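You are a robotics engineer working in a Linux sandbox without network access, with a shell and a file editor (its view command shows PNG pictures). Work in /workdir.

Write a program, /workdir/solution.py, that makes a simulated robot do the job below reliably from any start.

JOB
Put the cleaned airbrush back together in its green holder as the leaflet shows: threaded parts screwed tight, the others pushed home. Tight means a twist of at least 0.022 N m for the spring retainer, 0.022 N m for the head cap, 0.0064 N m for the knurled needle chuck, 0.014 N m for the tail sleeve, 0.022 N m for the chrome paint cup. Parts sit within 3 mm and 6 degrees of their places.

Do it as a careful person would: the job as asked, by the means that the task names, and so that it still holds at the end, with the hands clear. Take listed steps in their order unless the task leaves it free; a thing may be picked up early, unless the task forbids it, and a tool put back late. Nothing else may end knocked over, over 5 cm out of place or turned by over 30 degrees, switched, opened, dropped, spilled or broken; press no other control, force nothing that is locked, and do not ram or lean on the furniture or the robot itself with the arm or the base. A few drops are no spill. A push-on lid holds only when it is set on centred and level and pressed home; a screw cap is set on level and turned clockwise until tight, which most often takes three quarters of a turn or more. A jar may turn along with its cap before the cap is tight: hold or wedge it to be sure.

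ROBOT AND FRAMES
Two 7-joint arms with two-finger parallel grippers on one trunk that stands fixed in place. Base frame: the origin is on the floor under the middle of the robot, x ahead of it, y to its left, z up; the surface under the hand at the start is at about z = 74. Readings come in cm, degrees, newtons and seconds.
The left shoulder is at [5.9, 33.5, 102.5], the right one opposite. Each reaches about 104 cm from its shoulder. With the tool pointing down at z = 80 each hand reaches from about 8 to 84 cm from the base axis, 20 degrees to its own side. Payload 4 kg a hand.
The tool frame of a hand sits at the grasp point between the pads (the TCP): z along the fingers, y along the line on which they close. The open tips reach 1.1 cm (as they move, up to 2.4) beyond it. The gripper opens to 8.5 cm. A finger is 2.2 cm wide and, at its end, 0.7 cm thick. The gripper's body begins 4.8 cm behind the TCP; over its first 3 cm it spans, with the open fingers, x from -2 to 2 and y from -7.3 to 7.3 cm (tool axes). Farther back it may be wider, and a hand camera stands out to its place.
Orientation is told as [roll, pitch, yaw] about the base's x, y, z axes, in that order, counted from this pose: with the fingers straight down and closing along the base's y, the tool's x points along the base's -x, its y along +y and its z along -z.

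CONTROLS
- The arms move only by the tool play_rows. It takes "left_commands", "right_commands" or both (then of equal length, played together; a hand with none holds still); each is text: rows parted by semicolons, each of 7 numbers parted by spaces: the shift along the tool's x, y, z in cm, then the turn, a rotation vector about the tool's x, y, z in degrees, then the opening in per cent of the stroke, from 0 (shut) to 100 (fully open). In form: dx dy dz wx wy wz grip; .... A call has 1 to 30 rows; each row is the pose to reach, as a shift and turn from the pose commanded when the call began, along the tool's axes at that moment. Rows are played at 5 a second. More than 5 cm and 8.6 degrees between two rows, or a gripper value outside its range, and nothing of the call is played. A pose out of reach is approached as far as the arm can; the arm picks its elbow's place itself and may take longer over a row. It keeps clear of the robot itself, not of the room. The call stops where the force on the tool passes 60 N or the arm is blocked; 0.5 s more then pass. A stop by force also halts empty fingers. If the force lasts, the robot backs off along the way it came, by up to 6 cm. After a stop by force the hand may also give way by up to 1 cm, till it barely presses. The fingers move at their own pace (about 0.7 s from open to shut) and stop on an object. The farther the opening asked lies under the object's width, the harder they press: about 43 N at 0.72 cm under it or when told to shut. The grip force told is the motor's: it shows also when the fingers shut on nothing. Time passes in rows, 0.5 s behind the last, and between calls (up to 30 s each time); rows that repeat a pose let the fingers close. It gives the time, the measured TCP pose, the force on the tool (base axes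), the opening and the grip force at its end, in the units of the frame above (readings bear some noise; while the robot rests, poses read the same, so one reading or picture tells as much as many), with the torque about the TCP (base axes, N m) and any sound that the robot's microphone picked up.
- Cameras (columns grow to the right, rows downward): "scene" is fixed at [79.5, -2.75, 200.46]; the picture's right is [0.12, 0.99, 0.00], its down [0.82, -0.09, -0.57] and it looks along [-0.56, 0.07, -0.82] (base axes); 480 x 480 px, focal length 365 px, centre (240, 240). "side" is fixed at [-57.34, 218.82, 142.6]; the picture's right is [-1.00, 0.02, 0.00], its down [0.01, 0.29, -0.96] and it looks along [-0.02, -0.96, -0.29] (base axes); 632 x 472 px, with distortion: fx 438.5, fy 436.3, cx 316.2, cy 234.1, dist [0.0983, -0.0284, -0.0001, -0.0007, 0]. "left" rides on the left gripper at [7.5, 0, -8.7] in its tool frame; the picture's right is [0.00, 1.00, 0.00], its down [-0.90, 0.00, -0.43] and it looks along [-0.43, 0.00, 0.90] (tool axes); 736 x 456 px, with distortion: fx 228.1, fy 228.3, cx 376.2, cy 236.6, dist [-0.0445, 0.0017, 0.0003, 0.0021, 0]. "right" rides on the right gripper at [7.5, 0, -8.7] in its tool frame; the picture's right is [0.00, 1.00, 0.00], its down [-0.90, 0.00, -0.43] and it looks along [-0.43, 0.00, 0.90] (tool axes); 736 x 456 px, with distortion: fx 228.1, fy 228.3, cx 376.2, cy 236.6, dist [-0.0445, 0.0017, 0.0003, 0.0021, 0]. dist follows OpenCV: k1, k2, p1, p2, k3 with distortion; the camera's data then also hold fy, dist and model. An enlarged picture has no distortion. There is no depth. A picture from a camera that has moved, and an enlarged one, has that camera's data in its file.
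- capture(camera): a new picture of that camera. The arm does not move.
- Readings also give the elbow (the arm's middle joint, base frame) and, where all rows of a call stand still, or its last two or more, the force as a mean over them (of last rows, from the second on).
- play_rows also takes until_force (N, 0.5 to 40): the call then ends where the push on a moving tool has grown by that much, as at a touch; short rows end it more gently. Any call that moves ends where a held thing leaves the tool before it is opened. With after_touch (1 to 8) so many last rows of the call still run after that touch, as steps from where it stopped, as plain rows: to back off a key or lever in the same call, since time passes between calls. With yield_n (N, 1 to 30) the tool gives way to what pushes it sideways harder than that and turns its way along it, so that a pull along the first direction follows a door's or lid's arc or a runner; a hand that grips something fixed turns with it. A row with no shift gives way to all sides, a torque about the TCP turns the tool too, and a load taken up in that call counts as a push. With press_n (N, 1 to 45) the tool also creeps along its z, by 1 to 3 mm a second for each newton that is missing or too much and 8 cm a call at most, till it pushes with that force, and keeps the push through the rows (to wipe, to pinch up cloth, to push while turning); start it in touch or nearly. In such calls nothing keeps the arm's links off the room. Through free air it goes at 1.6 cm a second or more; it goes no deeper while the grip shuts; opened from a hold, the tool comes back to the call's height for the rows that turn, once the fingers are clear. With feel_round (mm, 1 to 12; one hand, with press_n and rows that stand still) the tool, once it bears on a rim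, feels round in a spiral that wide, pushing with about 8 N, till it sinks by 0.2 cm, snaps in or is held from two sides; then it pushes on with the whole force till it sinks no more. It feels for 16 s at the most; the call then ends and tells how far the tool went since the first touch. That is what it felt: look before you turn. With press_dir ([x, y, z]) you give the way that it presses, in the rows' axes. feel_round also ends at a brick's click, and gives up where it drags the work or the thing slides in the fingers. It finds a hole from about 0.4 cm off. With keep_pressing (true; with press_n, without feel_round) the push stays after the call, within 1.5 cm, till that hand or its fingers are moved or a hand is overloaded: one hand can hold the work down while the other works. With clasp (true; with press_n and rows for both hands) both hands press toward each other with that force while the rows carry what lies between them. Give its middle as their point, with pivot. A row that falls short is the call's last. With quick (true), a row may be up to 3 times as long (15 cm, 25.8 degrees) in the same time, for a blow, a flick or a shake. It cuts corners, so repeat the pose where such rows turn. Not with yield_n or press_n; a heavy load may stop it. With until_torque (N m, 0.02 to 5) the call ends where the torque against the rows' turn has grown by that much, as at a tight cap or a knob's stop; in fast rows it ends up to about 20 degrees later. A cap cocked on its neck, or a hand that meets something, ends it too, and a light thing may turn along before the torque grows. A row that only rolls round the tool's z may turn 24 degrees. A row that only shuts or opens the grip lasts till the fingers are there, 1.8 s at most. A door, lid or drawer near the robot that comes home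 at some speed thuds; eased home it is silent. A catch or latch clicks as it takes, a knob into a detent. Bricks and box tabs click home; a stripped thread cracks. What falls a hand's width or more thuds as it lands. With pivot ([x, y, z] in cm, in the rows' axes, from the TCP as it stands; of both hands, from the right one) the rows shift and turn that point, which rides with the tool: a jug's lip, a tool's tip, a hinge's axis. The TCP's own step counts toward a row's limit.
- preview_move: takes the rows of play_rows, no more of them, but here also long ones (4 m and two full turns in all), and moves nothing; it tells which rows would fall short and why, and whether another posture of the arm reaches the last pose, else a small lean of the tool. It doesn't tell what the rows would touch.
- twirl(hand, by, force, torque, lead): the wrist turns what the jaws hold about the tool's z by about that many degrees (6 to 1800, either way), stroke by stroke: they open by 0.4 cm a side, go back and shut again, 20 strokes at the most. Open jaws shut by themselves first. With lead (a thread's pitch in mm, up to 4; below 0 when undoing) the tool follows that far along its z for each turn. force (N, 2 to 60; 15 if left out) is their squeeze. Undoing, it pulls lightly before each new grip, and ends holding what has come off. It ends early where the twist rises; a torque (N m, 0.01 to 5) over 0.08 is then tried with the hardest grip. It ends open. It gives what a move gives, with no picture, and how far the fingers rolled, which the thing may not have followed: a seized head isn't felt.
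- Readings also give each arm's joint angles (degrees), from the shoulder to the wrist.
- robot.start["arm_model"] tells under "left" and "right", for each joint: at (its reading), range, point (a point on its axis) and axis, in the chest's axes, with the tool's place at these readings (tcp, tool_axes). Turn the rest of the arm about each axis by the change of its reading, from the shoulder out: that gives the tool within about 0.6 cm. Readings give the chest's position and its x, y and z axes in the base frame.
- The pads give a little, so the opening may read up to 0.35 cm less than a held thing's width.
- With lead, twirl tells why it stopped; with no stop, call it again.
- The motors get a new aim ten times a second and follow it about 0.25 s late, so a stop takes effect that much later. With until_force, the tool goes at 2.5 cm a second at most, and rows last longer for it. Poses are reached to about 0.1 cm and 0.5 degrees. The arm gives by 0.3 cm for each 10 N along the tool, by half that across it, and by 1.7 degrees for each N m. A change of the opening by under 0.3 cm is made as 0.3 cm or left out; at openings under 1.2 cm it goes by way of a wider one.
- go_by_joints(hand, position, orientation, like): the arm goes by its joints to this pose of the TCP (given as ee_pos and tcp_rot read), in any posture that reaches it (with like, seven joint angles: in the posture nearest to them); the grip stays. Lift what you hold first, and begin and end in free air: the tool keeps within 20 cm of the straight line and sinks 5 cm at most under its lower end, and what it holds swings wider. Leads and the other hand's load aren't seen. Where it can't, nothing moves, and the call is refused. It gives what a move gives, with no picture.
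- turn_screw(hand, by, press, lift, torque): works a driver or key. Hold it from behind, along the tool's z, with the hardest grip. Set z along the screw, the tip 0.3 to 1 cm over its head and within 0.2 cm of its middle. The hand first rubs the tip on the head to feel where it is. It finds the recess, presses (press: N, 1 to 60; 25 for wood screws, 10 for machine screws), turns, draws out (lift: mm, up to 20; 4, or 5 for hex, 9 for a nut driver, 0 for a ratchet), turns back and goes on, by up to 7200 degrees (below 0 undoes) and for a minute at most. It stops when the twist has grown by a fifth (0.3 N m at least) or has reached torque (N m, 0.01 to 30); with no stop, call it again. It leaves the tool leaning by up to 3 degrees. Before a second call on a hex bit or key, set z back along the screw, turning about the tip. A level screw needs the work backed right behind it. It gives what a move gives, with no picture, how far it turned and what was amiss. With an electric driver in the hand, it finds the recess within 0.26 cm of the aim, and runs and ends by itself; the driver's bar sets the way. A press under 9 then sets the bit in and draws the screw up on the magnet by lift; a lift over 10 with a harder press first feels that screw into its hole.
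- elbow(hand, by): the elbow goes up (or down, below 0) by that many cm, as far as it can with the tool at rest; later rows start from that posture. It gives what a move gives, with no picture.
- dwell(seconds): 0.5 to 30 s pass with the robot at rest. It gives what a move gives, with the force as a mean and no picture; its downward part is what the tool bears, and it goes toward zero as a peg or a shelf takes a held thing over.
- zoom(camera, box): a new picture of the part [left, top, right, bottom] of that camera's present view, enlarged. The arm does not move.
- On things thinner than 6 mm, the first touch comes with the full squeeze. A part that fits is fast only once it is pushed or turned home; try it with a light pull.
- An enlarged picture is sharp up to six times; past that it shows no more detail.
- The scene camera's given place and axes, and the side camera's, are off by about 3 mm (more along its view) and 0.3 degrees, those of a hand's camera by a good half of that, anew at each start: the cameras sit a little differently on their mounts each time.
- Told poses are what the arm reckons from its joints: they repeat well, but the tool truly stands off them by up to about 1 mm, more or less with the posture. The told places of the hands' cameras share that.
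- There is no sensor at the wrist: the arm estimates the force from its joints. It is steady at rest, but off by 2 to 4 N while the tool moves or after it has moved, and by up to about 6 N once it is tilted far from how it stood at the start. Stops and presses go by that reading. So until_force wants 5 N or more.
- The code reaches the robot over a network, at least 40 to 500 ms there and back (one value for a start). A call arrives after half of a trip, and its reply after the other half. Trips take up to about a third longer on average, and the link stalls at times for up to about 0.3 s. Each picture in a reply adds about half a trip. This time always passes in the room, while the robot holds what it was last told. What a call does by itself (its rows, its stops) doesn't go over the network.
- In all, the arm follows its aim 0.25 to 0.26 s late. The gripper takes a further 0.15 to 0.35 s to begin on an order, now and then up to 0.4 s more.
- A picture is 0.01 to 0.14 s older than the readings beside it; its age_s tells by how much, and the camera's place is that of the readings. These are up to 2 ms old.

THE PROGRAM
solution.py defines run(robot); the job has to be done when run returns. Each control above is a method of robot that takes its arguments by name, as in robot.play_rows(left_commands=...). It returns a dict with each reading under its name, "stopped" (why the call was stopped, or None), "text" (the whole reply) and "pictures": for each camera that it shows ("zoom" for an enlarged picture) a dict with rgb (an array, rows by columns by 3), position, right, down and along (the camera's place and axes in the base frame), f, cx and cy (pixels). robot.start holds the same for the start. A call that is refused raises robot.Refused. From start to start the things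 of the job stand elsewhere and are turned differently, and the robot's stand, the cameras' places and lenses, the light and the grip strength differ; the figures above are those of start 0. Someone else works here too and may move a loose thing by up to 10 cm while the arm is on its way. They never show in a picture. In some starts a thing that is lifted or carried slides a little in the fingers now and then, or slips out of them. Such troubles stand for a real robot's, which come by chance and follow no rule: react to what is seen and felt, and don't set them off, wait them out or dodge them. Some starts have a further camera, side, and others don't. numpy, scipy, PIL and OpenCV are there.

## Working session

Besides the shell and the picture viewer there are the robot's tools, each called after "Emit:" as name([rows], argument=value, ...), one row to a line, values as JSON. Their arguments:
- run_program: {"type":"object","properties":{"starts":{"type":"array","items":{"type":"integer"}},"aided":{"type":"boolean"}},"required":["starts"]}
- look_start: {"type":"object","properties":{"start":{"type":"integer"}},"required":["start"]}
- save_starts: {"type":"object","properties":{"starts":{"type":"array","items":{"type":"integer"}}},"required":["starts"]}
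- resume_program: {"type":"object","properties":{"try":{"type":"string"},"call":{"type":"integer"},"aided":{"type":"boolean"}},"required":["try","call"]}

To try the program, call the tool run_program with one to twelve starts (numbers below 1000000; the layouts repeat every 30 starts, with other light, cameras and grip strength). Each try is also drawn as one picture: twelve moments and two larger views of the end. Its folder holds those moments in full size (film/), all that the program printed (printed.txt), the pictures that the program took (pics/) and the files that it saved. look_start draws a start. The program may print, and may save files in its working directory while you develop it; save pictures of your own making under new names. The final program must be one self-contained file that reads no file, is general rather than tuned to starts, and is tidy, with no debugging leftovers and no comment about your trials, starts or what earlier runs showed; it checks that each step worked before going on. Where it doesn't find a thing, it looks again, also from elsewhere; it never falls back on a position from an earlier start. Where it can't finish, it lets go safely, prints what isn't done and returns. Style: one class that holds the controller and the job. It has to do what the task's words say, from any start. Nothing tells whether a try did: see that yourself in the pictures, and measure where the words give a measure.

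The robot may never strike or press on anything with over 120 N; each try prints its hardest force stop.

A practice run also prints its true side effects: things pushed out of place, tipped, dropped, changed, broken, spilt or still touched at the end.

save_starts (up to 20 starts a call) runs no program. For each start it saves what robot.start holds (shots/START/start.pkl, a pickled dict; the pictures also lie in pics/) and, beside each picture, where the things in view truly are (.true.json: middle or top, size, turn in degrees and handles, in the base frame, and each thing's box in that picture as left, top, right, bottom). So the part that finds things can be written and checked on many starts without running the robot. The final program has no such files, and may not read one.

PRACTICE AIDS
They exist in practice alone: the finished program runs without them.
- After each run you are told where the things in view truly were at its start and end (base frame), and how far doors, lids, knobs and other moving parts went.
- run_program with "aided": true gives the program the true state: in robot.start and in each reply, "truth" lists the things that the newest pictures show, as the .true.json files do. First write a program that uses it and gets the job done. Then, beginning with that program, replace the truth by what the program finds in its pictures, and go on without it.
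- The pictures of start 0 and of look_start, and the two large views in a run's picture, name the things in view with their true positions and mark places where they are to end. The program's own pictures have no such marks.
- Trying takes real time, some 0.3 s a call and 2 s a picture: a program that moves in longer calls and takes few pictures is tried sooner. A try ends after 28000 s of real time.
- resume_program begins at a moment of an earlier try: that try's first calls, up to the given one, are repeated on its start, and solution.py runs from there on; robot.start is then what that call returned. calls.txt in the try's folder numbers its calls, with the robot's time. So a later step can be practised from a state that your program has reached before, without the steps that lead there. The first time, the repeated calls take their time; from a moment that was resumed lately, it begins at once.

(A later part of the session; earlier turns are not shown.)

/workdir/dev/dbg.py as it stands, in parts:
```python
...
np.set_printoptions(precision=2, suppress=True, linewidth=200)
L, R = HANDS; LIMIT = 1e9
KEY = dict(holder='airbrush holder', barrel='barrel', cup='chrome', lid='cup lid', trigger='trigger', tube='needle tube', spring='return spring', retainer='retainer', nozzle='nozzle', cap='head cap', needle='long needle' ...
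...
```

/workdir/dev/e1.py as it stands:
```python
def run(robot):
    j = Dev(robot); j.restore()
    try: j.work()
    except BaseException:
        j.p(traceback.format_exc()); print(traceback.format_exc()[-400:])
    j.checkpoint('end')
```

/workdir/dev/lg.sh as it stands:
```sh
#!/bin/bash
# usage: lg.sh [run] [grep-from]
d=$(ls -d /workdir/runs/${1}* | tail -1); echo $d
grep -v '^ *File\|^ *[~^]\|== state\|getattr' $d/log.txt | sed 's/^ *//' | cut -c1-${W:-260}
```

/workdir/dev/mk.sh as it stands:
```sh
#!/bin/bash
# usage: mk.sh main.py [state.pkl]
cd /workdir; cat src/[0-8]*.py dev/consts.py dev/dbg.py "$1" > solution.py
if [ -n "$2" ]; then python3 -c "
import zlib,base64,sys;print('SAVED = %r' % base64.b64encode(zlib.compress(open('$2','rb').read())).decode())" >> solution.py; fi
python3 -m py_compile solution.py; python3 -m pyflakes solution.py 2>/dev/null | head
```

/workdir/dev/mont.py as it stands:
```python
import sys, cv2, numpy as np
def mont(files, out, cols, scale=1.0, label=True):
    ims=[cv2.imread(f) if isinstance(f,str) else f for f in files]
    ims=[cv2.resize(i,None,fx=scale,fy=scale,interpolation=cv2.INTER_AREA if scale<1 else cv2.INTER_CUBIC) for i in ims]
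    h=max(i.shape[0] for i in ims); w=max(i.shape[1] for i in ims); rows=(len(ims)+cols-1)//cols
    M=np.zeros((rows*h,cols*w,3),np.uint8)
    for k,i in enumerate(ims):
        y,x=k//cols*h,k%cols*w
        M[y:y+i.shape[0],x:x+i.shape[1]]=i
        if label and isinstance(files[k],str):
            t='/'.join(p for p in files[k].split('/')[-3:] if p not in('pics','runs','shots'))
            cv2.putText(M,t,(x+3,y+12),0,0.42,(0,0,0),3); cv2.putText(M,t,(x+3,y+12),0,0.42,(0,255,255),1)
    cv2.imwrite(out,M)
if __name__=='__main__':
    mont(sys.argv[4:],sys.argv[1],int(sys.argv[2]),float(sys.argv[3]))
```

```bash
cd /workdir; cat dev/k2.py dev/off.py dev/truth.py; python3 dev/truth.py; nproc; free -g
```

```text
exec(open('/workdir/dev/off.py').read())
d='runs/026_start7/'
v=load(d+'nozzle_pick')[0]; w=load(d+'noz_b')[0]; u=load(d+'nozzle_held')[0]
def tri(a,pa,b,pb):
    ra,rb=ray(a,pa),ray(b,pb); t=np.linalg.lstsq(np.c_[ra,-rb],b['place']-a['place'],rcond=None)[0]; return a['place']+ra*t[0],b['place']+rb*t[1]
print(tri(v,(385.5,280),w,(373,252)))
P=tri(v,(385.5,280),w,(373,252))[0]
prof=[(0,.08),(-1.0,.28),(-1.0,.35),(-1.3,.35),(-1.3,.39),(74.9-78.2,.39)]
mont([circles(x,P,Z,prof,3,(300,10,460,310)) for x in (v,w,u)],'v/a.png',3)
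import glob, os, sys
os.chdir('/workdir'); sys.path.insert(0, 'dev')
exec(''.join(open(f).read() for f in sorted(glob.glob('src/[0-8]*.py')) + ['dev/consts.py', 'dev/dbg.py']))
from mont import mont
J = Dev(types.SimpleNamespace(start=pickle.load(open('shots/0/start.pkl', 'rb'))))
def load(f):
    v, T, P = pickle.load(open(f + '.pkl', 'rb'))
    if 'place' not in v: v = J.as_view('left', v); T = {t['name']: t for t in T}
    return v, T, P
def ray(v, px): return unit(v['axes'] @ np.r_[(np.array(px, float) - v['centre']) / v['focal'], 1])
def circles(v, base, axis, prof, scale=2, box=None, col=(0, 0, 255)):
    im = cv2.resize(v['rgb'][:, :, ::-1], None, fx=scale, fy=scale, interpolation=cv2.INTER_CUBIC); A = frame(axis, [0.3, 0.5, 0.81])
    t = np.radians(np.arange(0, 360, 10))
    for h, r in prof:
        for p in J.project(v, np.array(base) + A[:, 2] * h + r * (np.outer(np.cos(t), A[:, 0]) + np.outer(np.sin(t), A[:, 1]))):
            cv2.circle(im, tuple(int(round((x + .5) * scale - .5)) for x in p), 1, col, -1)
    return im if box is None else im[box[1] * scale:box[3] * scale, box[0] * scale:box[2] * scale]
def rect(v, base, axis, h0, h1, r=1.0, ppc=200, grid=0.5):
    """picture laid on the plane through the axis that faces the camera; axis runs to the right"""
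    axis = unit(axis); base = np.array(base, float); side = unit(np.cross(axis, v['place'] - base))
    hs = np.arange(h0, h1, 1 / ppc); rs = np.arange(-r, r, 1 / ppc)
    P = base + hs[None, :, None] * axis + rs[:, None, None] * side
    im = cv2.remap(v['rgb'][:, :, ::-1], J.project(v, P).astype(np.float32), None, cv2.INTER_CUBIC)
    for h in np.arange(np.ceil(h0 / .1) * .1, h1, .1):
        big = abs(h / grid - round(h / grid)) < 1e-3; x = int((h - h0) * ppc)
        cv2.line(im, (x, 0), (x, 14 if big else 6), (0, 255, 255)); cv2.line(im, (x, len(rs)), (x, len(rs) - (14 if big else 6)), (0, 255, 255))
        if big:
            cv2.putText(im, '%.1f' % h, (x - 10, 26), 0, .4, (0, 255, 255))
            for q in np.arange(-np.floor(r / .1) * .1, r, .1): cv2.circle(im, (x, int((q + r) * ppc)), 2 if abs(q / .5 - round(q / .5)) < 1e-3 else 1, (0, 0, 255), -1)
    return im
def overlay(v, model, scale=2, around=None, size=(360, 360), pixels=5):
    im = cv2.resize(v['rgb'][:, :, ::-1], None, fx=scale, fy=scale, interpolation=cv2.INTER_CUBIC)
    pts, ang = J.drawing(v, model + v.get('hiding', []), pixels); sp = (J.project(v, pts) + .5) * scale - .5
    for p in sp: cv2.circle(im, tuple(int(round(x)) for x in p), 1, (0, 0, 255), -1)
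    c = (sp.min(0) + sp.max(0)) / 2 if around is None else (J.project(v, around) + .5) * scale
    return cv2.getRectSubPix(im, size, tuple(map(float, c))) if size else im
def tru(T, name): return [t for n, t in T.items() if name in n][0]
def loadfit(run, n):
    V, model, at, axes, a, k, r = pickle.loads(zlib.decompress(open(glob.glob(f'runs/{run}*/fit{n}.pkz')[0], 'rb').read()))
    return [dict(v, rgb=cv2.imdecode(v['rgb'], 1)) for v in V], model, at, axes, a, k, r
def show(V, model, at, axes, size=380):
    out = []
    for v in V:
        pts, _ = J.drawing(v, placed(model, at, axes), 6); sp = J.project(v, pts if len(pts) else at[None]); span = max(np.ptp(sp, axis=0).max() * 1.3, 130); sc = size / span; c = (sp.min(0) + sp.max(0)) / 2
        M = np.array([[sc, 0, size / 2 - c[0] * sc], [0, sc, size / 2 - c[1] * sc]]); im = cv2.warpAffine(v['rgb'][:, :, ::-1], M, (size, size), flags=cv2.INTER_CUBIC if sc > 1 else cv2.INTER_AREA)
        for p in J.project(v, J.drawing(v, placed(model, at, axes), 7 / sc)[0]): cv2.circle(im, tuple(int(round(x)) for x in M @ [*p, 1]), 1, (0, 0, 255), -1)
        out.append(im)
    return out
import json,glob,numpy as np
def truth(s):
    T={}
    for f in glob.glob(f'/workdir/shots/{s}/pics/*.true.json'):
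        for t in json.load(open(f))['things']: T[t['name']]=t
    return T
if __name__=='__main__':
  import pickle
  for s in range(20):
    T=truth(s); st=pickle.load(open(f'/workdir/shots/{s}/start.pkl','rb'))
    print(s, list(st['pictures']), st['left_ee_pos'], st['right_ee_pos'])
    for n in ['airbrush board','airbrush holder','bare airbrush barrel','chrome paint cup','paint cup lid','long needle','trigger button','head cap','airbrush leaflet']:
        if n in T: t=T[n]; print('    ',n[-8:],t['centre'],t['yaw'],t['tilt'],t['foot_top_z'], t['size'] if 'board' in n else '',end=';')
    print(); print('     other',[(n,T[n]['centre']) for n in T if not any(k in n for k in ['airbrush','needle','spring','trigger','nozzle','head cap','tail','paint cup'])])
0 ['scene', 'right', 'left', 'side'] [43.33, 15.45, 106.24] [50.35, -35.91, 99.47]
     h holder [44.7, -6.0, 78.5] -172.0 0 [74.9, 82.2] ;     h barrel [32.7, -6.8, 75.5] 0.0 89 [74.7, 76.3] ;     aint cup [27.1, -8.5, 75.4] -174.0 94 [74.0, 76.9] ;      cup lid [30.4, 20.1, 75.8] -154.0 0 [74.9, 76.7] ;     g needle [39.5, -31.9, 80.8] -90.0 1 [74.9, 86.8] ;     r button [32.5, -18.0, 77.1] -90.0 0 [76.1, 78.1] ;     head cap [44.0, 5.0, 77.2] -90.0 0 [76.1, 78.4] ;      leaflet [69.0, -12.2, 87.3] -87.0 0 [74.0, 100.5] ;
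     other [('orange t-shirt', [67.3, -60.2, 77.6]), ('shirt basket', [68.2, -60.5, 77.5])]
1 ['scene', 'right', 'left', 'side'] [48.04, 25.43, 102.97] [44.51, -11.42, 104.34]
     sh board [40.0, 3.5, 76.7] -91.0 0 [74.0, 79.4] [72.0, 28.0, 5.4];     h holder [41.8, 2.0, 78.5] -165.0 0 [74.9, 82.2] ;     h barrel [30.7, 3.5, 75.5] -1.0 89 [74.7, 76.3] ;     aint cup [37.7, 16.9, 76.0] -126.0 69 [74.2, 77.8] ;      cup lid [27.6, 16.8, 75.8] -146.0 0 [74.9, 76.7] ;     g needle [36.8, -21.8, 80.8] -91.0 1 [74.9, 86.8] ;     r button [30.2, -7.7, 77.1] -91.0 0 [76.1, 78.1] ;     head cap [42.3, 15.0, 77.2] -91.0 0 [76.1, 78.4] ;      leaflet [71.9, 2.7, 87.3] -85.0 0 [74.0, 100.5] ;
     other []
2 ['scene', 'right', 'left', 'side'] [44.6, 11.06, 109.63] [47.19, -26.97, 101.62]
     sh board [46.6, -3.7, 76.7] -90.0 0 [74.0, 79.4] [72.0, 28.0, 5.4];     h holder [50.2, -6.7, 78.5] -44.0 0 [74.9, 82.2] ;     h barrel [37.3, -4.0, 75.5] 0.0 89 [74.7, 76.3] ;     aint cup [58.8, 8.6, 76.0] -101.0 69 [74.2, 77.8] ;      cup lid [55.4, 16.6, 75.8] -109.0 0 [74.9, 76.7] ;     g needle [44.1, -29.1, 80.8] -90.0 1 [74.9, 86.8] ;     r button [37.1, -15.2, 77.1] -90.0 0 [76.1, 78.1] ;     head cap [48.5, 7.8, 77.2] -90.0 0 [76.1, 78.4] ;      leaflet [75.1, -8.8, 87.3] -94.0 0 [74.0, 100.5] ;
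     other []
3 ['scene', 'right', 'left', 'side'] [46.8, 27.62, 107.2] [45.25, -8.14, 110.18]
     sh board [42.0, 8.5, 76.7] -90.0 0 [74.0, 79.4] [72.0, 28.0, 5.4];     h holder [46.3, 8.5, 78.5] 168.0 0 [74.9, 82.2] ;     h barrel [32.7, 8.2, 75.5] 0.0 89 [74.7, 76.3] ;     aint cup [29.6, 1.4, 76.0] 19.0 69 [74.2, 77.8] ;      cup lid [25.8, 16.4, 75.4] -92.0 90 [73.4, 77.4] ;     g needle [39.4, -16.9, 80.8] -90.0 1 [74.9, 86.8] ;     r button [32.5, -3.0, 77.1] -90.0 0 [76.1, 78.1] ;     head cap [44.0, 20.0, 77.2] -90.0 0 [76.1, 78.4] ;      leaflet [70.4, 7.6, 87.3] -90.0 0 [74.0, 100.5] ;
     other []
4 ['scene', 'right', 'left', 'side'] [45.37, 7.53, 107.72] [45.71, -29.46, 105.78]
     sh board [42.0, -6.5, 76.7] -90.0 0 [74.0, 79.4] [72.0, 28.0, 5.4];     h holder [47.1, -6.1, 78.5] 28.0 0 [74.9, 82.2] ;     h barrel [32.7, -6.8, 75.5] 0.0 89 [74.7, 76.3] ;     aint cup [29.7, 16.6, 76.0] 140.0 69 [74.2, 77.8] ;      cup lid [25.0, 8.0, 75.0] 67.0 128 [73.2, 76.9] ;     g needle [39.5, -31.9, 80.8] -90.0 1 [74.9, 86.8] ;     r button [32.5, -18.0, 77.1] -90.0 0 [76.1, 78.1] ;     head cap [44.0, 5.0, 77.2] -90.0 0 [76.1, 78.4] ;      leaflet [71.1, -7.5, 87.3] -83.0 0 [74.0, 100.5] ;
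     other []
5 ['scene', 'right', 'left', 'side'] [44.22, 12.38, 107.43] [44.69, -30.97, 107.27]
     sh board [52.0, -6.5, 76.7] -90.0 0 [74.0, 79.4] [72.0, 28.0, 5.4];     h holder [54.7, -6.9, 78.5] -68.0 0 [74.9, 82.2] ;     h barrel [42.7, -6.8, 75.5] 0.0 89 [74.7, 76.3] ;     aint cup [59.6, 6.7, 76.0] -111.0 69 [74.2, 77.8] ;      cup lid [46.7, 14.0, 76.0] -154.0 16 [74.7, 77.4] ;     g needle [49.5, -31.9, 80.8] -90.0 1 [74.9, 86.8] ;     r button [42.5, -18.0, 77.1] -90.0 0 [76.1, 78.1] ;     head cap [54.0, 5.0, 77.2] -90.0 0 [76.1, 78.4] ;      leaflet [79.6, -0.9, 87.3] -96.0 0 [74.0, 100.5] ;
     other []
6 ['scene', 'right', 'left', 'side'] [49.46, 22.67, 100.14] [51.09, -18.79, 102.79]
     sh board [49.8, 5.6, 76.7] -90.0 0 [74.0, 79.4] [72.0, 28.0, 5.4];     h holder [51.7, 3.7, 78.5] -45.0 0 [74.9, 82.2] ;     h barrel [40.6, 5.3, 75.5] 0.0 89 [74.7, 76.3] ;     aint cup [44.2, 29.3, 76.0] -107.0 69 [74.2, 77.8] ;      cup lid [39.5, -1.6, 75.8] 20.0 0 [74.9, 76.7] ;     g needle [47.4, -19.8, 80.8] -90.0 1 [74.9, 86.8] ;     r button [40.4, -6.0, 77.1] -90.0 0 [76.1, 78.1] ;     head cap [51.8, 17.1, 77.2] -90.0 0 [76.1, 78.4] ;      leaflet [76.1, 0.8, 87.3] -92.0 0 [74.0, 100.5] ;
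     other []
7 ['scene', 'right', 'left', 'side'] [37.63, -0.24, 103.76] [48.44, -39.9, 102.7]
     sh board [42.0, -11.5, 76.7] -90.0 0 [74.0, 79.4] [72.0, 28.0, 5.4];     h holder [43.0, -11.5, 78.5] -90.0 0 [74.9, 82.2] ;     h barrel [32.7, -11.8, 75.5] 0.0 89 [74.7, 76.3] ;     aint cup [41.3, 6.8, 76.0] 75.0 69 [74.2, 77.8] ;      cup lid [53.5, -14.4, 75.8] -143.0 0 [74.9, 76.7] ;     g needle [39.5, -36.9, 80.8] -90.0 1 [74.9, 86.8] ;     r button [32.5, -23.0, 77.1] -90.0 0 [76.1, 78.1] ;     head cap [44.0, 0.0, 77.2] -90.0 0 [76.1, 78.4] ;      leaflet [70.2, -2.8, 87.3] -98.0 0 [74.0, 100.5] ;
     other [('orange t-shirt', [67.3, -65.2, 77.6])]
8 ['scene', 'right', 'left', 'side'] [44.5, 11.86, 109.33] [52.86, -33.74, 99.49]
     h holder [43.0, -1.5, 78.5] -90.0 0 [74.9, 82.2] ;     h barrel [32.7, -1.8, 75.5] 0.0 89 [74.7, 76.3] ;     aint cup [33.0, 20.6, 76.0] 16.0 69 [74.2, 77.8] ;      cup lid [53.9, -0.5, 75.8] 91.0 0 [74.9, 76.7] ;     g needle [39.5, -26.9, 80.8] -90.0 1 [74.9, 86.8] ;     r button [32.5, -13.0, 77.1] -90.0 0 [76.1, 78.1] ;     head cap [44.0, 10.0, 77.2] -90.0 0 [76.1, 78.4] ;      leaflet [69.8, -8.6, 87.3] -94.0 0 [74.0, 100.5] ;
     other [('orange t-shirt', [67.3, -55.2, 77.6]), ('shirt basket', [68.2, -55.5, 77.5])]
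9 ['scene', 'right', 'left', 'side'] [51.7, 16.63, 99.98] [46.57, -28.01, 104.32]
     sh board [52.0, -1.5, 76.7] -90.0 0 [74.0, 79.4] [72.0, 28.0, 5.4];     h holder [57.5, -2.3, 78.5] 45.0 0 [74.9, 82.2] ;     h barrel [42.7, -1.8, 75.5] 0.0 89 [74.7, 76.3] ;     aint cup [63.6, 13.4, 76.0] 162.0 69 [74.2, 77.8] ;      cup lid [38.2, 8.4, 75.8] -136.0 0 [74.9, 76.7] ;     g needle [49.5, -26.9, 80.8] -90.0 1 [74.9, 86.8] ;     r button [42.5, -13.0, 77.1] -90.0 0 [76.1, 78.1] ;     head cap [54.0, 10.0, 77.2] -90.0 0 [76.1, 78.4] ;      leaflet [80.9, -4.3, 87.3] -90.0 0 [74.0, 100.5] ;
     other []
10 ['scene', 'right', 'left', 'side'] [52.03, 15.48, 103.78] [49.0, -23.75, 107.24]
     sh board [42.0, -1.5, 76.7] -90.0 0 [74.0, 79.4] [72.0, 28.0, 5.4];     h holder [45.8, -3.1, 78.5] 93.0 0 [74.9, 82.2] ;     h barrel [32.7, -1.8, 75.5] 0.0 89 [74.7, 76.3] ;     aint cup [37.7, 23.9, 76.0] 126.0 69 [74.2, 77.8] ;      cup lid [24.1, 12.6, 74.9] 173.0 180 [74.0, 75.8] ;     g needle [39.5, -26.9, 80.8] -90.0 1 [74.9, 86.8] ;     r button [32.5, -13.0, 77.1] -90.0 0 [76.1, 78.1] ;     head cap [44.0, 10.0, 77.2] -90.0 0 [76.1, 78.4] ;      leaflet [69.9, -3.7, 87.3] -98.0 0 [74.0, 100.5] ;
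     other []
11 ['scene', 'right', 'left', 'side'] [43.95, 13.59, 108.4] [43.04, -16.16, 106.6]
     sh board [50.4, -3.2, 76.7] -91.0 0 [74.0, 79.4] [72.0, 28.0, 5.4];     h holder [50.1, 0.1, 78.5] 179.0 0 [74.9, 82.2] ;     h barrel [41.2, -3.3, 75.5] -1.0 89 [74.7, 76.3] ;     aint cup [47.6, 9.7, 76.0] -129.0 69 [74.2, 77.8] ;      cup lid [50.5, 18.0, 75.8] -80.0 0 [74.9, 76.7] ;     g needle [47.3, -28.6, 80.8] -91.0 1 [74.9, 86.8] ;     r button [40.7, -14.5, 77.1] -91.0 0 [76.1, 78.1] ;     head cap [52.7, 8.3, 77.2] -91.0 0 [76.1, 78.4] ;      leaflet [78.4, -2.4, 87.3] -94.0 0 [74.0, 100.5] ;
     other []
12 ['scene', 'right', 'left', 'side'] [45.32, 7.81, 105.32] [45.19, -30.16, 103.96]
     sh board [52.0, -6.5, 76.7] -90.0 0 [74.0, 79.4] [72.0, 28.0, 5.4];     h holder [55.8, -5.3, 78.5] -131.0 0 [74.9, 82.2] ;     h barrel [42.7, -6.8, 75.5] 0.0 89 [74.7, 76.3] ;     aint cup [39.3, -17.9, 76.0] -36.0 69 [74.2, 77.8] ;      cup lid [38.5, 3.2, 75.8] 173.0 0 [74.9, 76.7] ;     g needle [49.5, -31.9, 80.8] -90.0 1 [74.9, 86.8] ;     r button [42.5, -18.0, 77.1] -90.0 0 [76.1, 78.1] ;     head cap [54.0, 5.0, 77.2] -90.0 0 [76.1, 78.4] ;      leaflet [80.5, -2.8, 87.3] -82.0 0 [74.0, 100.5] ;
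     other []
13 ['scene', 'right', 'left', 'side'] [47.8, 25.88, 103.8] [43.89, -13.96, 105.08]
     sh board [41.4, 4.3, 76.7] -89.0 0 [74.0, 79.4] [72.0, 28.0, 5.4];     h holder [42.4, 4.4, 78.5] -89.0 0 [74.9, 82.2] ;     h barrel [32.1, 3.9, 75.5] 1.0 89 [74.7, 76.3] ;     aint cup [48.3, 22.2, 76.0] 26.0 69 [74.2, 77.8] ;      cup lid [29.1, 19.1, 75.8] -178.0 0 [74.9, 76.7] ;     g needle [39.2, -21.1, 80.8] -89.0 1 [74.9, 86.8] ;     r button [32.0, -7.3, 77.1] -89.0 0 [76.1, 78.1] ;     head cap [43.2, 15.9, 77.2] -89.0 0 [76.1, 78.4] ;      leaflet [69.8, 4.5, 87.3] -93.0 0 [74.0, 100.5] ;
     other []
14 ['scene', 'right', 'left', 'side'] [50.81, 19.34, 102.85] [43.99, -13.35, 105.07]
     sh board [41.0, -0.6, 76.7] -88.0 0 [74.0, 79.4] [72.0, 28.0, 5.4];     h holder [47.7, 1.3, 78.5] -30.0 0 [74.9, 82.2] ;     h barrel [31.7, -1.1, 75.5] 2.0 89 [74.7, 76.3] ;     aint cup [39.0, 17.4, 76.0] 142.0 69 [74.2, 77.8] ;      cup lid [28.8, 23.0, 75.8] 25.0 0 [74.9, 76.7] ;     g needle [39.1, -26.1, 80.8] -88.0 1 [74.9, 86.8] ;     r button [31.8, -12.3, 77.1] -88.0 0 [76.1, 78.1] ;     head cap [42.6, 11.0, 77.2] -88.0 0 [76.1, 78.4] ;      leaflet [67.4, -11.7, 87.3] -90.0 0 [74.0, 100.5] ;
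     other []
15 ['scene', 'right', 'left', 'side'] [44.1, 12.95, 107.23] [42.5, -17.46, 107.81]
     sh board [47.0, 3.5, 76.7] -90.0 0 [74.0, 79.4] [72.0, 28.0, 5.4];     h holder [47.7, 1.7, 78.5] 14.0 0 [74.9, 82.2] ;     h barrel [37.7, 3.2, 75.5] 0.0 89 [74.7, 76.3] ;     aint cup [55.9, 26.4, 76.0] 136.0 69 [74.2, 77.8] ;      cup lid [57.9, -3.3, 75.8] -144.0 0 [74.9, 76.7] ;     g needle [44.5, -21.9, 80.8] -90.0 1 [74.9, 86.8] ;     r button [37.5, -8.0, 77.1] -90.0 0 [76.1, 78.1] ;     head cap [49.0, 15.0, 77.2] -90.0 0 [76.1, 78.4] ;      leaflet [75.4, 10.1, 87.3] -88.0 0 [74.0, 100.5] ;
     other []
16 ['scene', 'right', 'left', 'side'] [53.15, 11.45, 102.3] [46.31, -28.47, 108.3]
     sh board [40.2, -10.3, 76.7] -93.0 0 [74.0, 79.4] [72.0, 28.0, 5.4];     h holder [42.8, -8.8, 78.5] 132.0 0 [74.9, 82.2] ;     h barrel [31.0, -10.2, 75.5] -3.0 89 [74.7, 76.3] ;     aint cup [49.9, -18.3, 76.0] 134.0 69 [74.2, 77.8] ;      cup lid [51.1, 12.4, 75.8] -57.0 0 [74.9, 76.7] ;     g needle [36.5, -35.6, 80.8] -93.0 1 [74.9, 86.8] ;     r button [30.2, -21.4, 77.1] -93.0 0 [76.1, 78.1] ;     head cap [42.8, 1.1, 77.2] -93.0 0 [76.1, 78.4] ;      leaflet [71.2, -15.4, 87.3] -80.0 0 [74.0, 100.5] ;
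     other []
17 ['scene', 'right', 'left', 'side'] [40.85, 21.29, 108.91] [49.55, -22.28, 99.87]
     sh board [52.0, 3.5, 76.7] -90.0 0 [74.0, 79.4] [72.0, 28.0, 5.4];     h holder [54.3, 1.2, 78.5] -168.0 0 [74.9, 82.2] ;     h barrel [42.7, 3.2, 75.5] 0.0 89 [74.7, 76.3] ;     aint cup [58.9, 23.7, 76.0] 168.0 69 [74.2, 77.8] ;      cup lid [51.1, 25.2, 75.8] 50.0 0 [74.9, 76.7] ;     g needle [49.5, -21.9, 80.8] -90.0 1 [74.9, 86.8] ;     r button [42.5, -8.0, 77.1] -90.0 0 [76.1, 78.1] ;     head cap [54.0, 15.0, 77.2] -90.0 0 [76.1, 78.4] ;      leaflet [80.5, -1.9, 87.3] -95.0 0 [74.0, 100.5] ;
     other []
18 ['scene', 'right', 'left', 'side'] [52.21, 28.77, 99.81] [48.8, -23.96, 104.32]
     sh board [56.9, 0.6, 76.7] -90.0 0 [74.0, 79.4] [72.0, 28.0, 5.4];     h holder [59.4, 1.1, 78.5] -77.0 0 [74.9, 82.2] ;     h barrel [47.6, 0.3, 75.5] 0.0 89 [74.7, 76.3] ;     aint cup [64.4, 21.3, 76.0] -170.0 69 [74.2, 77.8] ;      cup lid [53.6, 18.4, 75.8] -17.0 0 [74.9, 76.7] ;     g needle [54.3, -24.9, 80.8] -90.0 1 [74.9, 86.8] ;     r button [47.4, -10.9, 77.1] -90.0 0 [76.1, 78.1] ;     head cap [58.9, 12.0, 77.2] -90.0 0 [76.1, 78.4] ;      leaflet [85.0, 2.8, 87.3] -94.0 0 [74.0, 100.5] ;
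     other []
19 ['scene', 'right', 'left', 'side'] [48.64, 24.37, 103.08] [51.56, -17.24, 103.9]
     sh board [45.9, 1.6, 76.7] -89.0 0 [74.0, 79.4] [72.0, 28.0, 5.4];     h holder [50.7, 3.8, 78.5] -39.0 0 [74.9, 82.2] ;     h barrel [36.6, 1.1, 75.5] 1.0 89 [74.7, 76.3] ;     aint cup [36.0, 22.7, 76.0] 104.0 69 [74.2, 77.8] ;      cup lid [33.1, 9.3, 75.8] -10.0 0 [74.9, 76.7] ;     g needle [44.0, -23.9, 80.8] -89.0 1 [74.9, 86.8] ;     r button [36.7, -10.1, 77.1] -89.0 0 [76.1, 78.1] ;     head cap [47.6, 13.2, 77.2] -89.0 0 [76.1, 78.4] ;      leaflet [76.4, -6.6, 87.3] -101.0 0 [74.0, 100.5] ;
     other []
2
               total        used        free      shared  buff/cache   available
Mem:               3           0           3           0           0           3
Swap:              0           0           0
```

```bash
cd /workdir; sed -i 's/LIMIT = 1e9/LIMIT = 5400/' dev/dbg.py; dev/mk.sh dev/e1.py
```

```text
(no output)
```

Emit:
run_program(starts=[1,7,12,18], aided=true)

```text
start 1: the program ran to its end; ended at 591 s after 288 calls; force stops 0; side effects: none; picture: runs/053_start1/film.png
truly, at the start (base frame, cm): airbrush holder middle [41.8, 2.0, 78.5], turned -165.0 degrees; bare airbrush barrel middle [30.7, 3.5, 75.5], turned -1.0 degrees; return spring middle [44.2, -8.1, 77.0], turned -91.0 degrees; trigger button middle [30.2, -7.7, 77.1], turned -91.0 degrees; needle tube middle [37.2, -7.9, 77.1], turned -91.0 degrees; spring retainer middle [30.0, -14.7, 76.9], turned -91.0 degrees; brass nozzle middle [34.3, 15.2, 77.3], turned -91.0 degrees; head cap middle [42.3, 15.0, 77.2], turned -91.0 degrees; long needle middle [36.8, -21.8, 80.8], turned -91.0 degrees; knurled needle chuck middle [37.0, -14.9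, 77.1], turned -91.0 degrees; tail sleeve middle [44.0, -15.1, 77.7], turned -91.0 degrees; chrome paint cup middle [37.7, 16.9, 76.0], turned -126.0 degrees; paint cup lid middle [27.6, 16.8, 75.8], turned -146.0 degrees; airbrush board middle [40.0, 3.5, 76.7], turned -91.0 degrees; airbrush leaflet middle [71.9, 2.7, 87.3], turned -85.0 degrees
truly, at the end (base frame, cm): airbrush holder middle [28.6, 12.8, 78.5], turned -96.0 degrees; bare airbrush barrel middle [28.7, 13.3, 80.6], turned 96.0 degrees; return spring middle [44.2, -8.1, 77.0], turned -91.0 degrees; trigger button middle [28.6, 12.9, 83.3], turned -96.0 degrees; needle tube middle [41.9, 3.4, 77.1], turned 170.0 degrees; spring retainer middle [30.0, -14.7, 76.9], turned -91.0 degrees; brass nozzle middle [34.3, 15.2, 77.3], turned -91.0 degrees; head cap middle [42.3, 15.0, 77.2], turned -91.0 degrees; long needle middle [36.8, -21.8, 80.8], turned -91.0 degrees; knurled needle chuck middle [37.0, -14.9, 77.1], turned -91.0 degrees; tail sleeve middle [44.0, -15.1, 77.7], turned -91.0 degrees; chrome paint cup middle [45.4, 30.2, 76.0], turned -126.0 degrees; paint cup lid middle [40.8, 34.6, 75.8], turned -146.0 degrees; airbrush board middle [40.0, 3.5, 76.7], turned -91.0 degrees; airbrush leaflet middle [71.9, 2.7, 87.3], turned -85.0 degrees
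Trouble: no posture of the right arm reaches [27. -2. 87.].
Trouble: no posture of the right arm reaches [27. -2. 87.].
Trouble: no posture of the right arm reaches [27. -2. 87.].
While backing off: stopped in row 13 (right hand): the held thing left the tool; the commanded pose is now the measured one.
Trouble: no posture of the right arm reaches [27. -2. 87.].
Trouble: no hand can move the tube.
Trouble: no hand can move the tube.
Trouble: no hand can move the tube.
Trouble: no hand can move the tube.
Trouble: no hand can move the tube.
Not fitted: tube, spring, retainer, nozzle, cap, needle, chuck, tail, cup, lid.

start 7: the program ran to its end; ended at 800 s after 401 calls; force stops 2, the hardest at 67 N; side effects: none; picture: runs/053_start7/film.png
truly, at the start (base frame, cm): airbrush holder middle [43.0, -11.5, 78.5], turned -90.0 degrees; bare airbrush barrel middle [32.7, -11.8, 75.5], turned 0.0 degrees; return spring middle [46.5, -23.0, 77.0], turned -90.0 degrees; trigger button middle [32.5, -23.0, 77.1], turned -90.0 degrees; needle tube middle [39.5, -23.0, 77.1], turned -90.0 degrees; spring retainer middle [32.5, -30.0, 76.9], turned -90.0 degrees; brass nozzle middle [36.0, 0.0, 77.3], turned -90.0 degrees; head cap middle [44.0, 0.0, 77.2], turned -90.0 degrees; long needle middle [39.5, -36.9, 80.8], turned -90.0 degrees; knurled needle chuck middle [39.5, -30.0, 77.1], turned -90.0 degrees; tail sleeve middle [46.5, -30.0, 77.7], turned -90.0 degrees; chrome paint cup middle [41.3, 6.8, 76.0], turned 75.0 degrees; paint cup lid middle [53.5, -14.4, 75.8], turned -143.0 degrees; airbrush board middle [42.0, -11.5, 76.7], turned -90.0 degrees; airbrush leaflet middle [70.2, -2.8, 87.3], turned -98.0 degrees; orange t-shirt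 middle [67.3, -65.2, 77.6], its own corners (two of the hem, then the upper outer ends) [[67.8, -73.1, 74.5], [66.9, -65.9, 74.5], [77.1, -60.2, 74.5], [59.6, -70.7, 74.5]], the middle of its top edge [69.6, -56.8, 74.9], 21% lying open
truly, at the end (base frame, cm): airbrush holder middle [30.5, -2.5, 78.5], turned -94.0 degrees; bare airbrush barrel middle [30.5, -2.1, 80.6], turned 86.0 degrees; return spring middle [43.5, -11.7, 75.6], turned -120.0 degrees; trigger button middle [30.5, -2.5, 83.3], turned -64.0 degrees; needle tube middle [30.3, -5.2, 82.1], turned 176.0 degrees; spring retainer middle [32.6, -30.0, 76.9], turned -90.0 degrees; brass nozzle middle [36.0, 0.0, 77.3], turned -90.0 degrees; head cap middle [44.0, 0.0, 77.2], turned -90.0 degrees; long needle middle [39.7, -37.0, 80.8], turned -90.0 degrees; knurled needle chuck middle [39.5, -30.0, 77.1], turned -90.0 degrees; tail sleeve middle [46.5, -30.0, 77.7], turned -90.0 degrees; chrome paint cup middle [41.3, 6.8, 76.1], turned 78.0 degrees; paint cup lid middle [46.9, 15.4, 75.8], turned -136.0 degrees; airbrush board middle [42.0, -11.5, 76.7], turned -90.0 degrees; airbrush leaflet middle [70.2, -2.8, 87.3], turned -98.0 degrees
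Trouble: stopped in row 6 (right hand): the arm was blocked (forearm on something outside); the commanded pose is now the measured one.
While backing off: stopped in row 10 (right hand): the arm was blocked (forearm on something outside); the commanded pose is now the measured one.
Trouble: stopped in row 4 (right hand): the arm was blocked (forearm on something outside); the commanded pose is now the measured one.
Trouble: stopped in row 4 (right hand): the arm was blocked (forearm on something outside); the commanded pose is now the measured one.
Trouble: stopped in row 2 (left hand): the force on the tool passed its limit at 67 N (the readings are from after the stop); the commanded pose is now the measured one.
Trouble: stopped in row 2 (left hand): the force on the tool passed its limit at 65 N (the readings are from after the stop); the commanded pose is now the measured one.
Trouble: the spring is not where it was.
Trouble: no hand can move the spring.
Trouble: no hand can move the spring.
Trouble: no hand can move the spring.
Not fitted: spring, retainer, nozzle, cap, needle, chuck, tail, cup, lid.

start 12: the program ran to its end; ended at 857 s after 474 calls; force stops 0; side effects: none; picture: runs/053_start12/film.png
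truly, at the start (base frame, cm): airbrush holder middle [55.8, -5.3, 78.5], turned -131.0 degrees; bare airbrush barrel middle [42.7, -6.8, 75.5], turned 0.0 degrees; return spring middle [56.5, -18.0, 77.0], turned -90.0 degrees; trigger button middle [42.5, -18.0, 77.1], turned -90.0 degrees; needle tube middle [49.5, -18.0, 77.1], turned -90.0 degrees; spring retainer middle [42.5, -25.0, 76.9], turned -90.0 degrees; brass nozzle middle [46.0, 5.0, 77.3], turned -90.0 degrees; head cap middle [54.0, 5.0, 77.2], turned -90.0 degrees; long needle middle [49.5, -31.9, 80.8], turned -90.0 degrees; knurled needle chuck middle [49.5, -25.0, 77.1], turned -90.0 degrees; tail sleeve middle [56.5, -25.0, 77.7], turned -90.0 degrees; chrome paint cup middle [39.3, -17.9, 76.0], turned -36.0 degrees; paint cup lid middle [38.5, 3.2, 75.8], turned 173.0 degrees; airbrush board middle [52.0, -6.5, 76.7], turned -90.0 degrees; airbrush leaflet middle [80.5, -2.8, 87.3], turned -82.0 degrees
truly, at the end (base frame, cm): airbrush holder middle [40.2, 2.5, 78.5], turned -94.0 degrees; bare airbrush barrel middle [40.1, 3.0, 80.6], turned 94.0 degrees; return spring middle [39.9, -0.6, 82.0], turned 176.0 degrees; trigger button middle [40.1, 2.6, 83.3], turned -82.0 degrees; needle tube middle [39.9, -0.1, 82.1], turned 176.0 degrees; spring retainer middle [42.5, -25.0, 76.9], turned -90.0 degrees; head cap middle [54.0, 5.0, 77.2], turned -90.0 degrees; long needle middle [49.4, -31.9, 80.8], turned -90.0 degrees; knurled needle chuck middle [49.5, -25.0, 77.1], turned -90.0 degrees; tail sleeve middle [56.5, -25.0, 77.7], turned -90.0 degrees; chrome paint cup middle [57.1, 20.2, 76.0], turned -36.0 degrees; paint cup lid middle [51.8, 24.5, 75.8], turned 172.0 degrees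; airbrush board middle [52.0, -6.5, 76.7], turned -90.0 degrees; airbrush leaflet middle [80.5, -2.8, 87.3], turned -82.0 degrees
Trouble: the fingers meet 1.20 cm on the spring, not 0.82.
Trouble: the fingers meet 1.20 cm on the spring, not 0.82.
Trouble: the fingers meet 1.20 cm on the spring, not 0.82.
Trouble: the fingers meet 1.20 cm on the spring, not 0.82.
Trouble: the fingers meet 1.20 cm on the spring, not 0.82.
Trouble: the fingers meet 1.20 cm on the spring, not 0.82.
Trouble: the fingers meet 1.20 cm on the spring, not 0.82.
Trouble: the fingers meet 1.20 cm on the spring, not 0.82.
Trouble: the fingers meet 1.20 cm on the spring, not 0.82.
Not fitted: spring, retainer, nozzle, cap, needle, chuck, tail, cup, lid.

start 18: the program ran to its end; ended at 1285 s after 627 calls; force stops 0; side effects: none; picture: runs/053_start18/film.png
truly, at the start (base frame, cm): airbrush holder middle [59.4, 1.1, 78.5], turned -77.0 degrees; bare airbrush barrel middle [47.6, 0.3, 75.5], turned 0.0 degrees; return spring middle [61.4, -11.0, 77.0], turned -90.0 degrees; trigger button middle [47.4, -10.9, 77.1], turned -90.0 degrees; needle tube middle [54.4, -10.9, 77.1], turned -90.0 degrees; spring retainer middle [47.3, -17.9, 76.9], turned -90.0 degrees; brass nozzle middle [50.9, 12.1, 77.3], turned -90.0 degrees; head cap middle [58.9, 12.0, 77.2], turned -90.0 degrees; long needle middle [54.3, -24.9, 80.8], turned -90.0 degrees; knurled needle chuck middle [54.3, -17.9, 77.1], turned -90.0 degrees; tail sleeve middle [61.3, -18.0, 77.7], turned -90.0 degrees; chrome paint cup middle [64.4, 21.3, 76.0], turned -170.0 degrees; paint cup lid middle [53.6, 18.4, 75.8], turned -17.0 degrees; airbrush board middle [56.9, 0.6, 76.7], turned -90.0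 degrees; airbrush leaflet middle [85.0, 2.8, 87.3], turned -94.0 degrees
truly, at the end (base frame, cm): airbrush holder middle [45.3, 9.7, 78.5], turned -94.0 degrees; bare airbrush barrel middle [45.3, 10.1, 80.6], turned -156.0 degrees; trigger button middle [45.2, 9.7, 83.3], turned -49.0 degrees; needle tube middle [45.1, 7.0, 82.1], turned 176.0 degrees; spring retainer middle [45.0, 6.4, 82.1], turned 176.0 degrees; brass nozzle middle [46.4, 13.6, 76.8], turned 138.0 degrees; head cap middle [59.0, 12.1, 77.2], turned -90.0 degrees; long needle middle [54.3, -24.8, 80.8], turned -90.0 degrees; knurled needle chuck middle [54.3, -17.8, 77.1], turned -90.0 degrees; tail sleeve middle [61.3, -17.9, 77.7], turned -90.0 degrees; chrome paint cup middle [64.5, 21.4, 76.1], turned -170.0 degrees; paint cup lid middle [55.2, 28.1, 75.8], turned -15.0 degrees; airbrush board middle [56.9, 0.7, 76.7], turned -90.0 degrees; airbrush leaflet middle [85.0, 2.8, 87.3], turned -94.0 degrees
Trouble: the lid is not where it was.
Trouble: the fingers meet 0.00 cm on the nozzle, not 0.74.
Trouble: the fingers meet 0.00 cm on the nozzle, not 0.74.
Trouble: the fingers meet 0.00 cm on the nozzle, not 0.74.
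Trouble: the fingers meet 0.00 cm on the nozzle, not 0.74.
Trouble: the fingers meet 0.00 cm on the nozzle, not 0.74.
Trouble: the fingers meet 0.00 cm on the nozzle, not 0.74.
Trouble: the fingers meet 0.00 cm on the nozzle, not 0.74.
Trouble: the fingers meet 0.00 cm on the nozzle, not 0.74.
Trouble: the fingers meet 0.00 cm on the nozzle, not 0.74.
Not fitted: nozzle, cap, needle, chuck, tail, cup, lid.
```

```bash
cd /workdir; for s in 1 7 12 18; do grep '== state end' runs/053_start$s/log.txt; done; W=210 dev/lg.sh 053_start7 | awk '/fit_part spring/{f=1} f' | head -60
```

```text
#288 == state end real 887 cpu 71 sim 589 [9.52, 17.6, 141.5] [8.9, -18.41, 141.78]
#401 == state end real 1810 cpu 80 sim 796 [11.78, 13.4, 139.3] [13.41, -16.1, 140.31]
#474 == state end real 2311 cpu 85 sim 857 [12.39, 10.49, 137.49] [43.51, -45.1, 117.1]
#627 == state end real 4037 cpu 110 sim 1285 [39.81, 53.09, 117.4] [17.7, -3.79, 130.39]
#270 fit_part spring
#270 take spring
#270 grasp right spring
#282 locate spring
#282 fit40 locate s0.63 by [ 0.14 -0.04 -0.16] [0. 0. 0.] 0.3s
#282 -> [ 46.8  -23.07  76.84] t0.0 h0.0 true [46.5, -23.0, 77.0] y-90 t0
#285 locate spring
#285 fit41 locate s0.62 by [ 0.01 -0.01  0.  ] [0. 0. 0.] 0.1s
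#285 -> [ 46.81 -23.08  76.84] t0.0 h0.0 true [46.5, -23.0, 77.0] y-90 t0
#291 squeeze right spring 0.82
#292 -> r [46.79, -23.11, 79.39] F [-0.9  1.2 -0.2] w 0.81 43 [0.1, 0.0, 30.0] [ 48.  46.  53. 112. 130. -48.  63.]
#294 steady_barrel left
#294 line_up right spring
#305 fit42 line_up s0.64 by [ 0.   -0.03  0.05] [0. 0. 0.] 1.5s
#305 fit43 agreeing s0.80 by [-0.05  0.01  0.  ] [0. 0. 0.] 0.5s
#305 fit44 agreeing s0.80 by [-0.06  0.01  0.  ] [0. 0. 0.] 0.4s
#305 measure_held right
#305 fit45 measure_held s0.38 by [-0.39  0.13  0.64] [ 0.1 -6.6  0. ] 2.1s
#305 -> in hand [-0.42  0.13  3.88] [ 0.12  0.   -0.99] [29.98 -9.24 81.57] t84.8 h270.6 true [30.1, -10.0, 82.2] y176 t90
#305 enter right spring
#306 >> the right forearm leant on something, up to 61 N | stopped in row 6 (right hand): the arm was blocked (forearm on something outside); the commanded pose is now the measured one
#306 TROUBLE stopped in row 6 (right hand): the arm was blocked (forearm on something outside); the commanded pose is now the measured one ['enter', 'settle', 'move', 'play']
#306  l [30.49, -1.99, 83.99] F [-0.9 -0.1  1.5] w 1.27 44 [0.0, 0.0, 86.3] [  81.   35.   38.  108.  151.  -47. -114.]
#306  r [29.85, -12.03, 82.46] F [-5.2 -1.6  2.8] w 0.81 44 [-145.0, 83.1, 120.6] [-32.  88.  -7. 129. 112. -74.  26.]
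#306 recover
#307 >> the right forearm leant on something, up to 51 N | stopped in row 10 (right hand): the arm was blocked (forearm on something outside); the commanded pose is now the measured one
#307 set_up
#307 move_holder
#307 fit_part spring
#308 steady_barrel left
#308 line_up right spring
#311 >> the right forearm leant on something, up to 63 N | stopped in row 4 (right hand): the arm was blocked (forearm on something outside); the commanded pose is now the measured one
#311 TROUBLE stopped in row 4 (right hand): the arm was blocked (forearm on something outside); the commanded pose is now the measured one ['line_up', 'approach_seat', 'move', 'play']
#311  l [30.49, -2.01, 83.99] F [ 0.6 -0.6  0.2] w 1.27 44 [0.0, 0.0, 86.3] [  81.   35.   38.  108.  151.  -47. -114.]
#311  r [30.08, -14.6, 82.35] F [-5.2 -1.1  3.2] w 0.81 44 [174.4, 84.5, 79.6] [-34.  86.  -4. 127. 116. -76.  28.]
#311 recover
#312 >> the right forearm leant on something, up to 36 N
#313 set_up
#313 move_holder
#313 fit_part spring
#313 steady_barrel left
#313 line_up right spring
#316 >> the right forearm leant on something, up to 64 N | stopped in row 4 (right hand): the arm was blocked (forearm on something outside); the commanded pose is now the measured one
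#316 TROUBLE stopped in row 4 (right hand): the arm was blocked (forearm on something outside); the commanded pose is now the measured one ['line_up', 'approach_seat', 'move', 'play']
#316  l [30.49, -2.01, 83.99] F [ 1.1 -0.3  1.1] w 1.27 43 [0.0, 0.0, 86.3] [  81.   35.   38.  108.  151.  -47. -114.]
#316  r [30.09, -14.41, 82.29] F [-5.5 -0.8  2.4] w 0.81 44 [172.7, 84.6, 77.9] [-34.  86.  -4. 128. 115. -76.  28.]
#316 recover
#317 >> the right forearm leant on something, up to 35 N
#327 put_down right
#335 set_up
#335 find spring
#340 recognise left
#342 -> spring s0.18 [ 27.17 -16.62  74.41] t76.0 h269.8 true [43.5, -11.6, 75.6] y-120 t0
#342 recognise right
#344 -> spring s0.63 [33.41 -8.05 75.31] t102.1 h0.4 true [43.5, -11.6, 75.6] y-120 t0
#344 move_holder
#344 fit_part spring
#344 take spring
#345 grasp left spring
#353 locate spring
```

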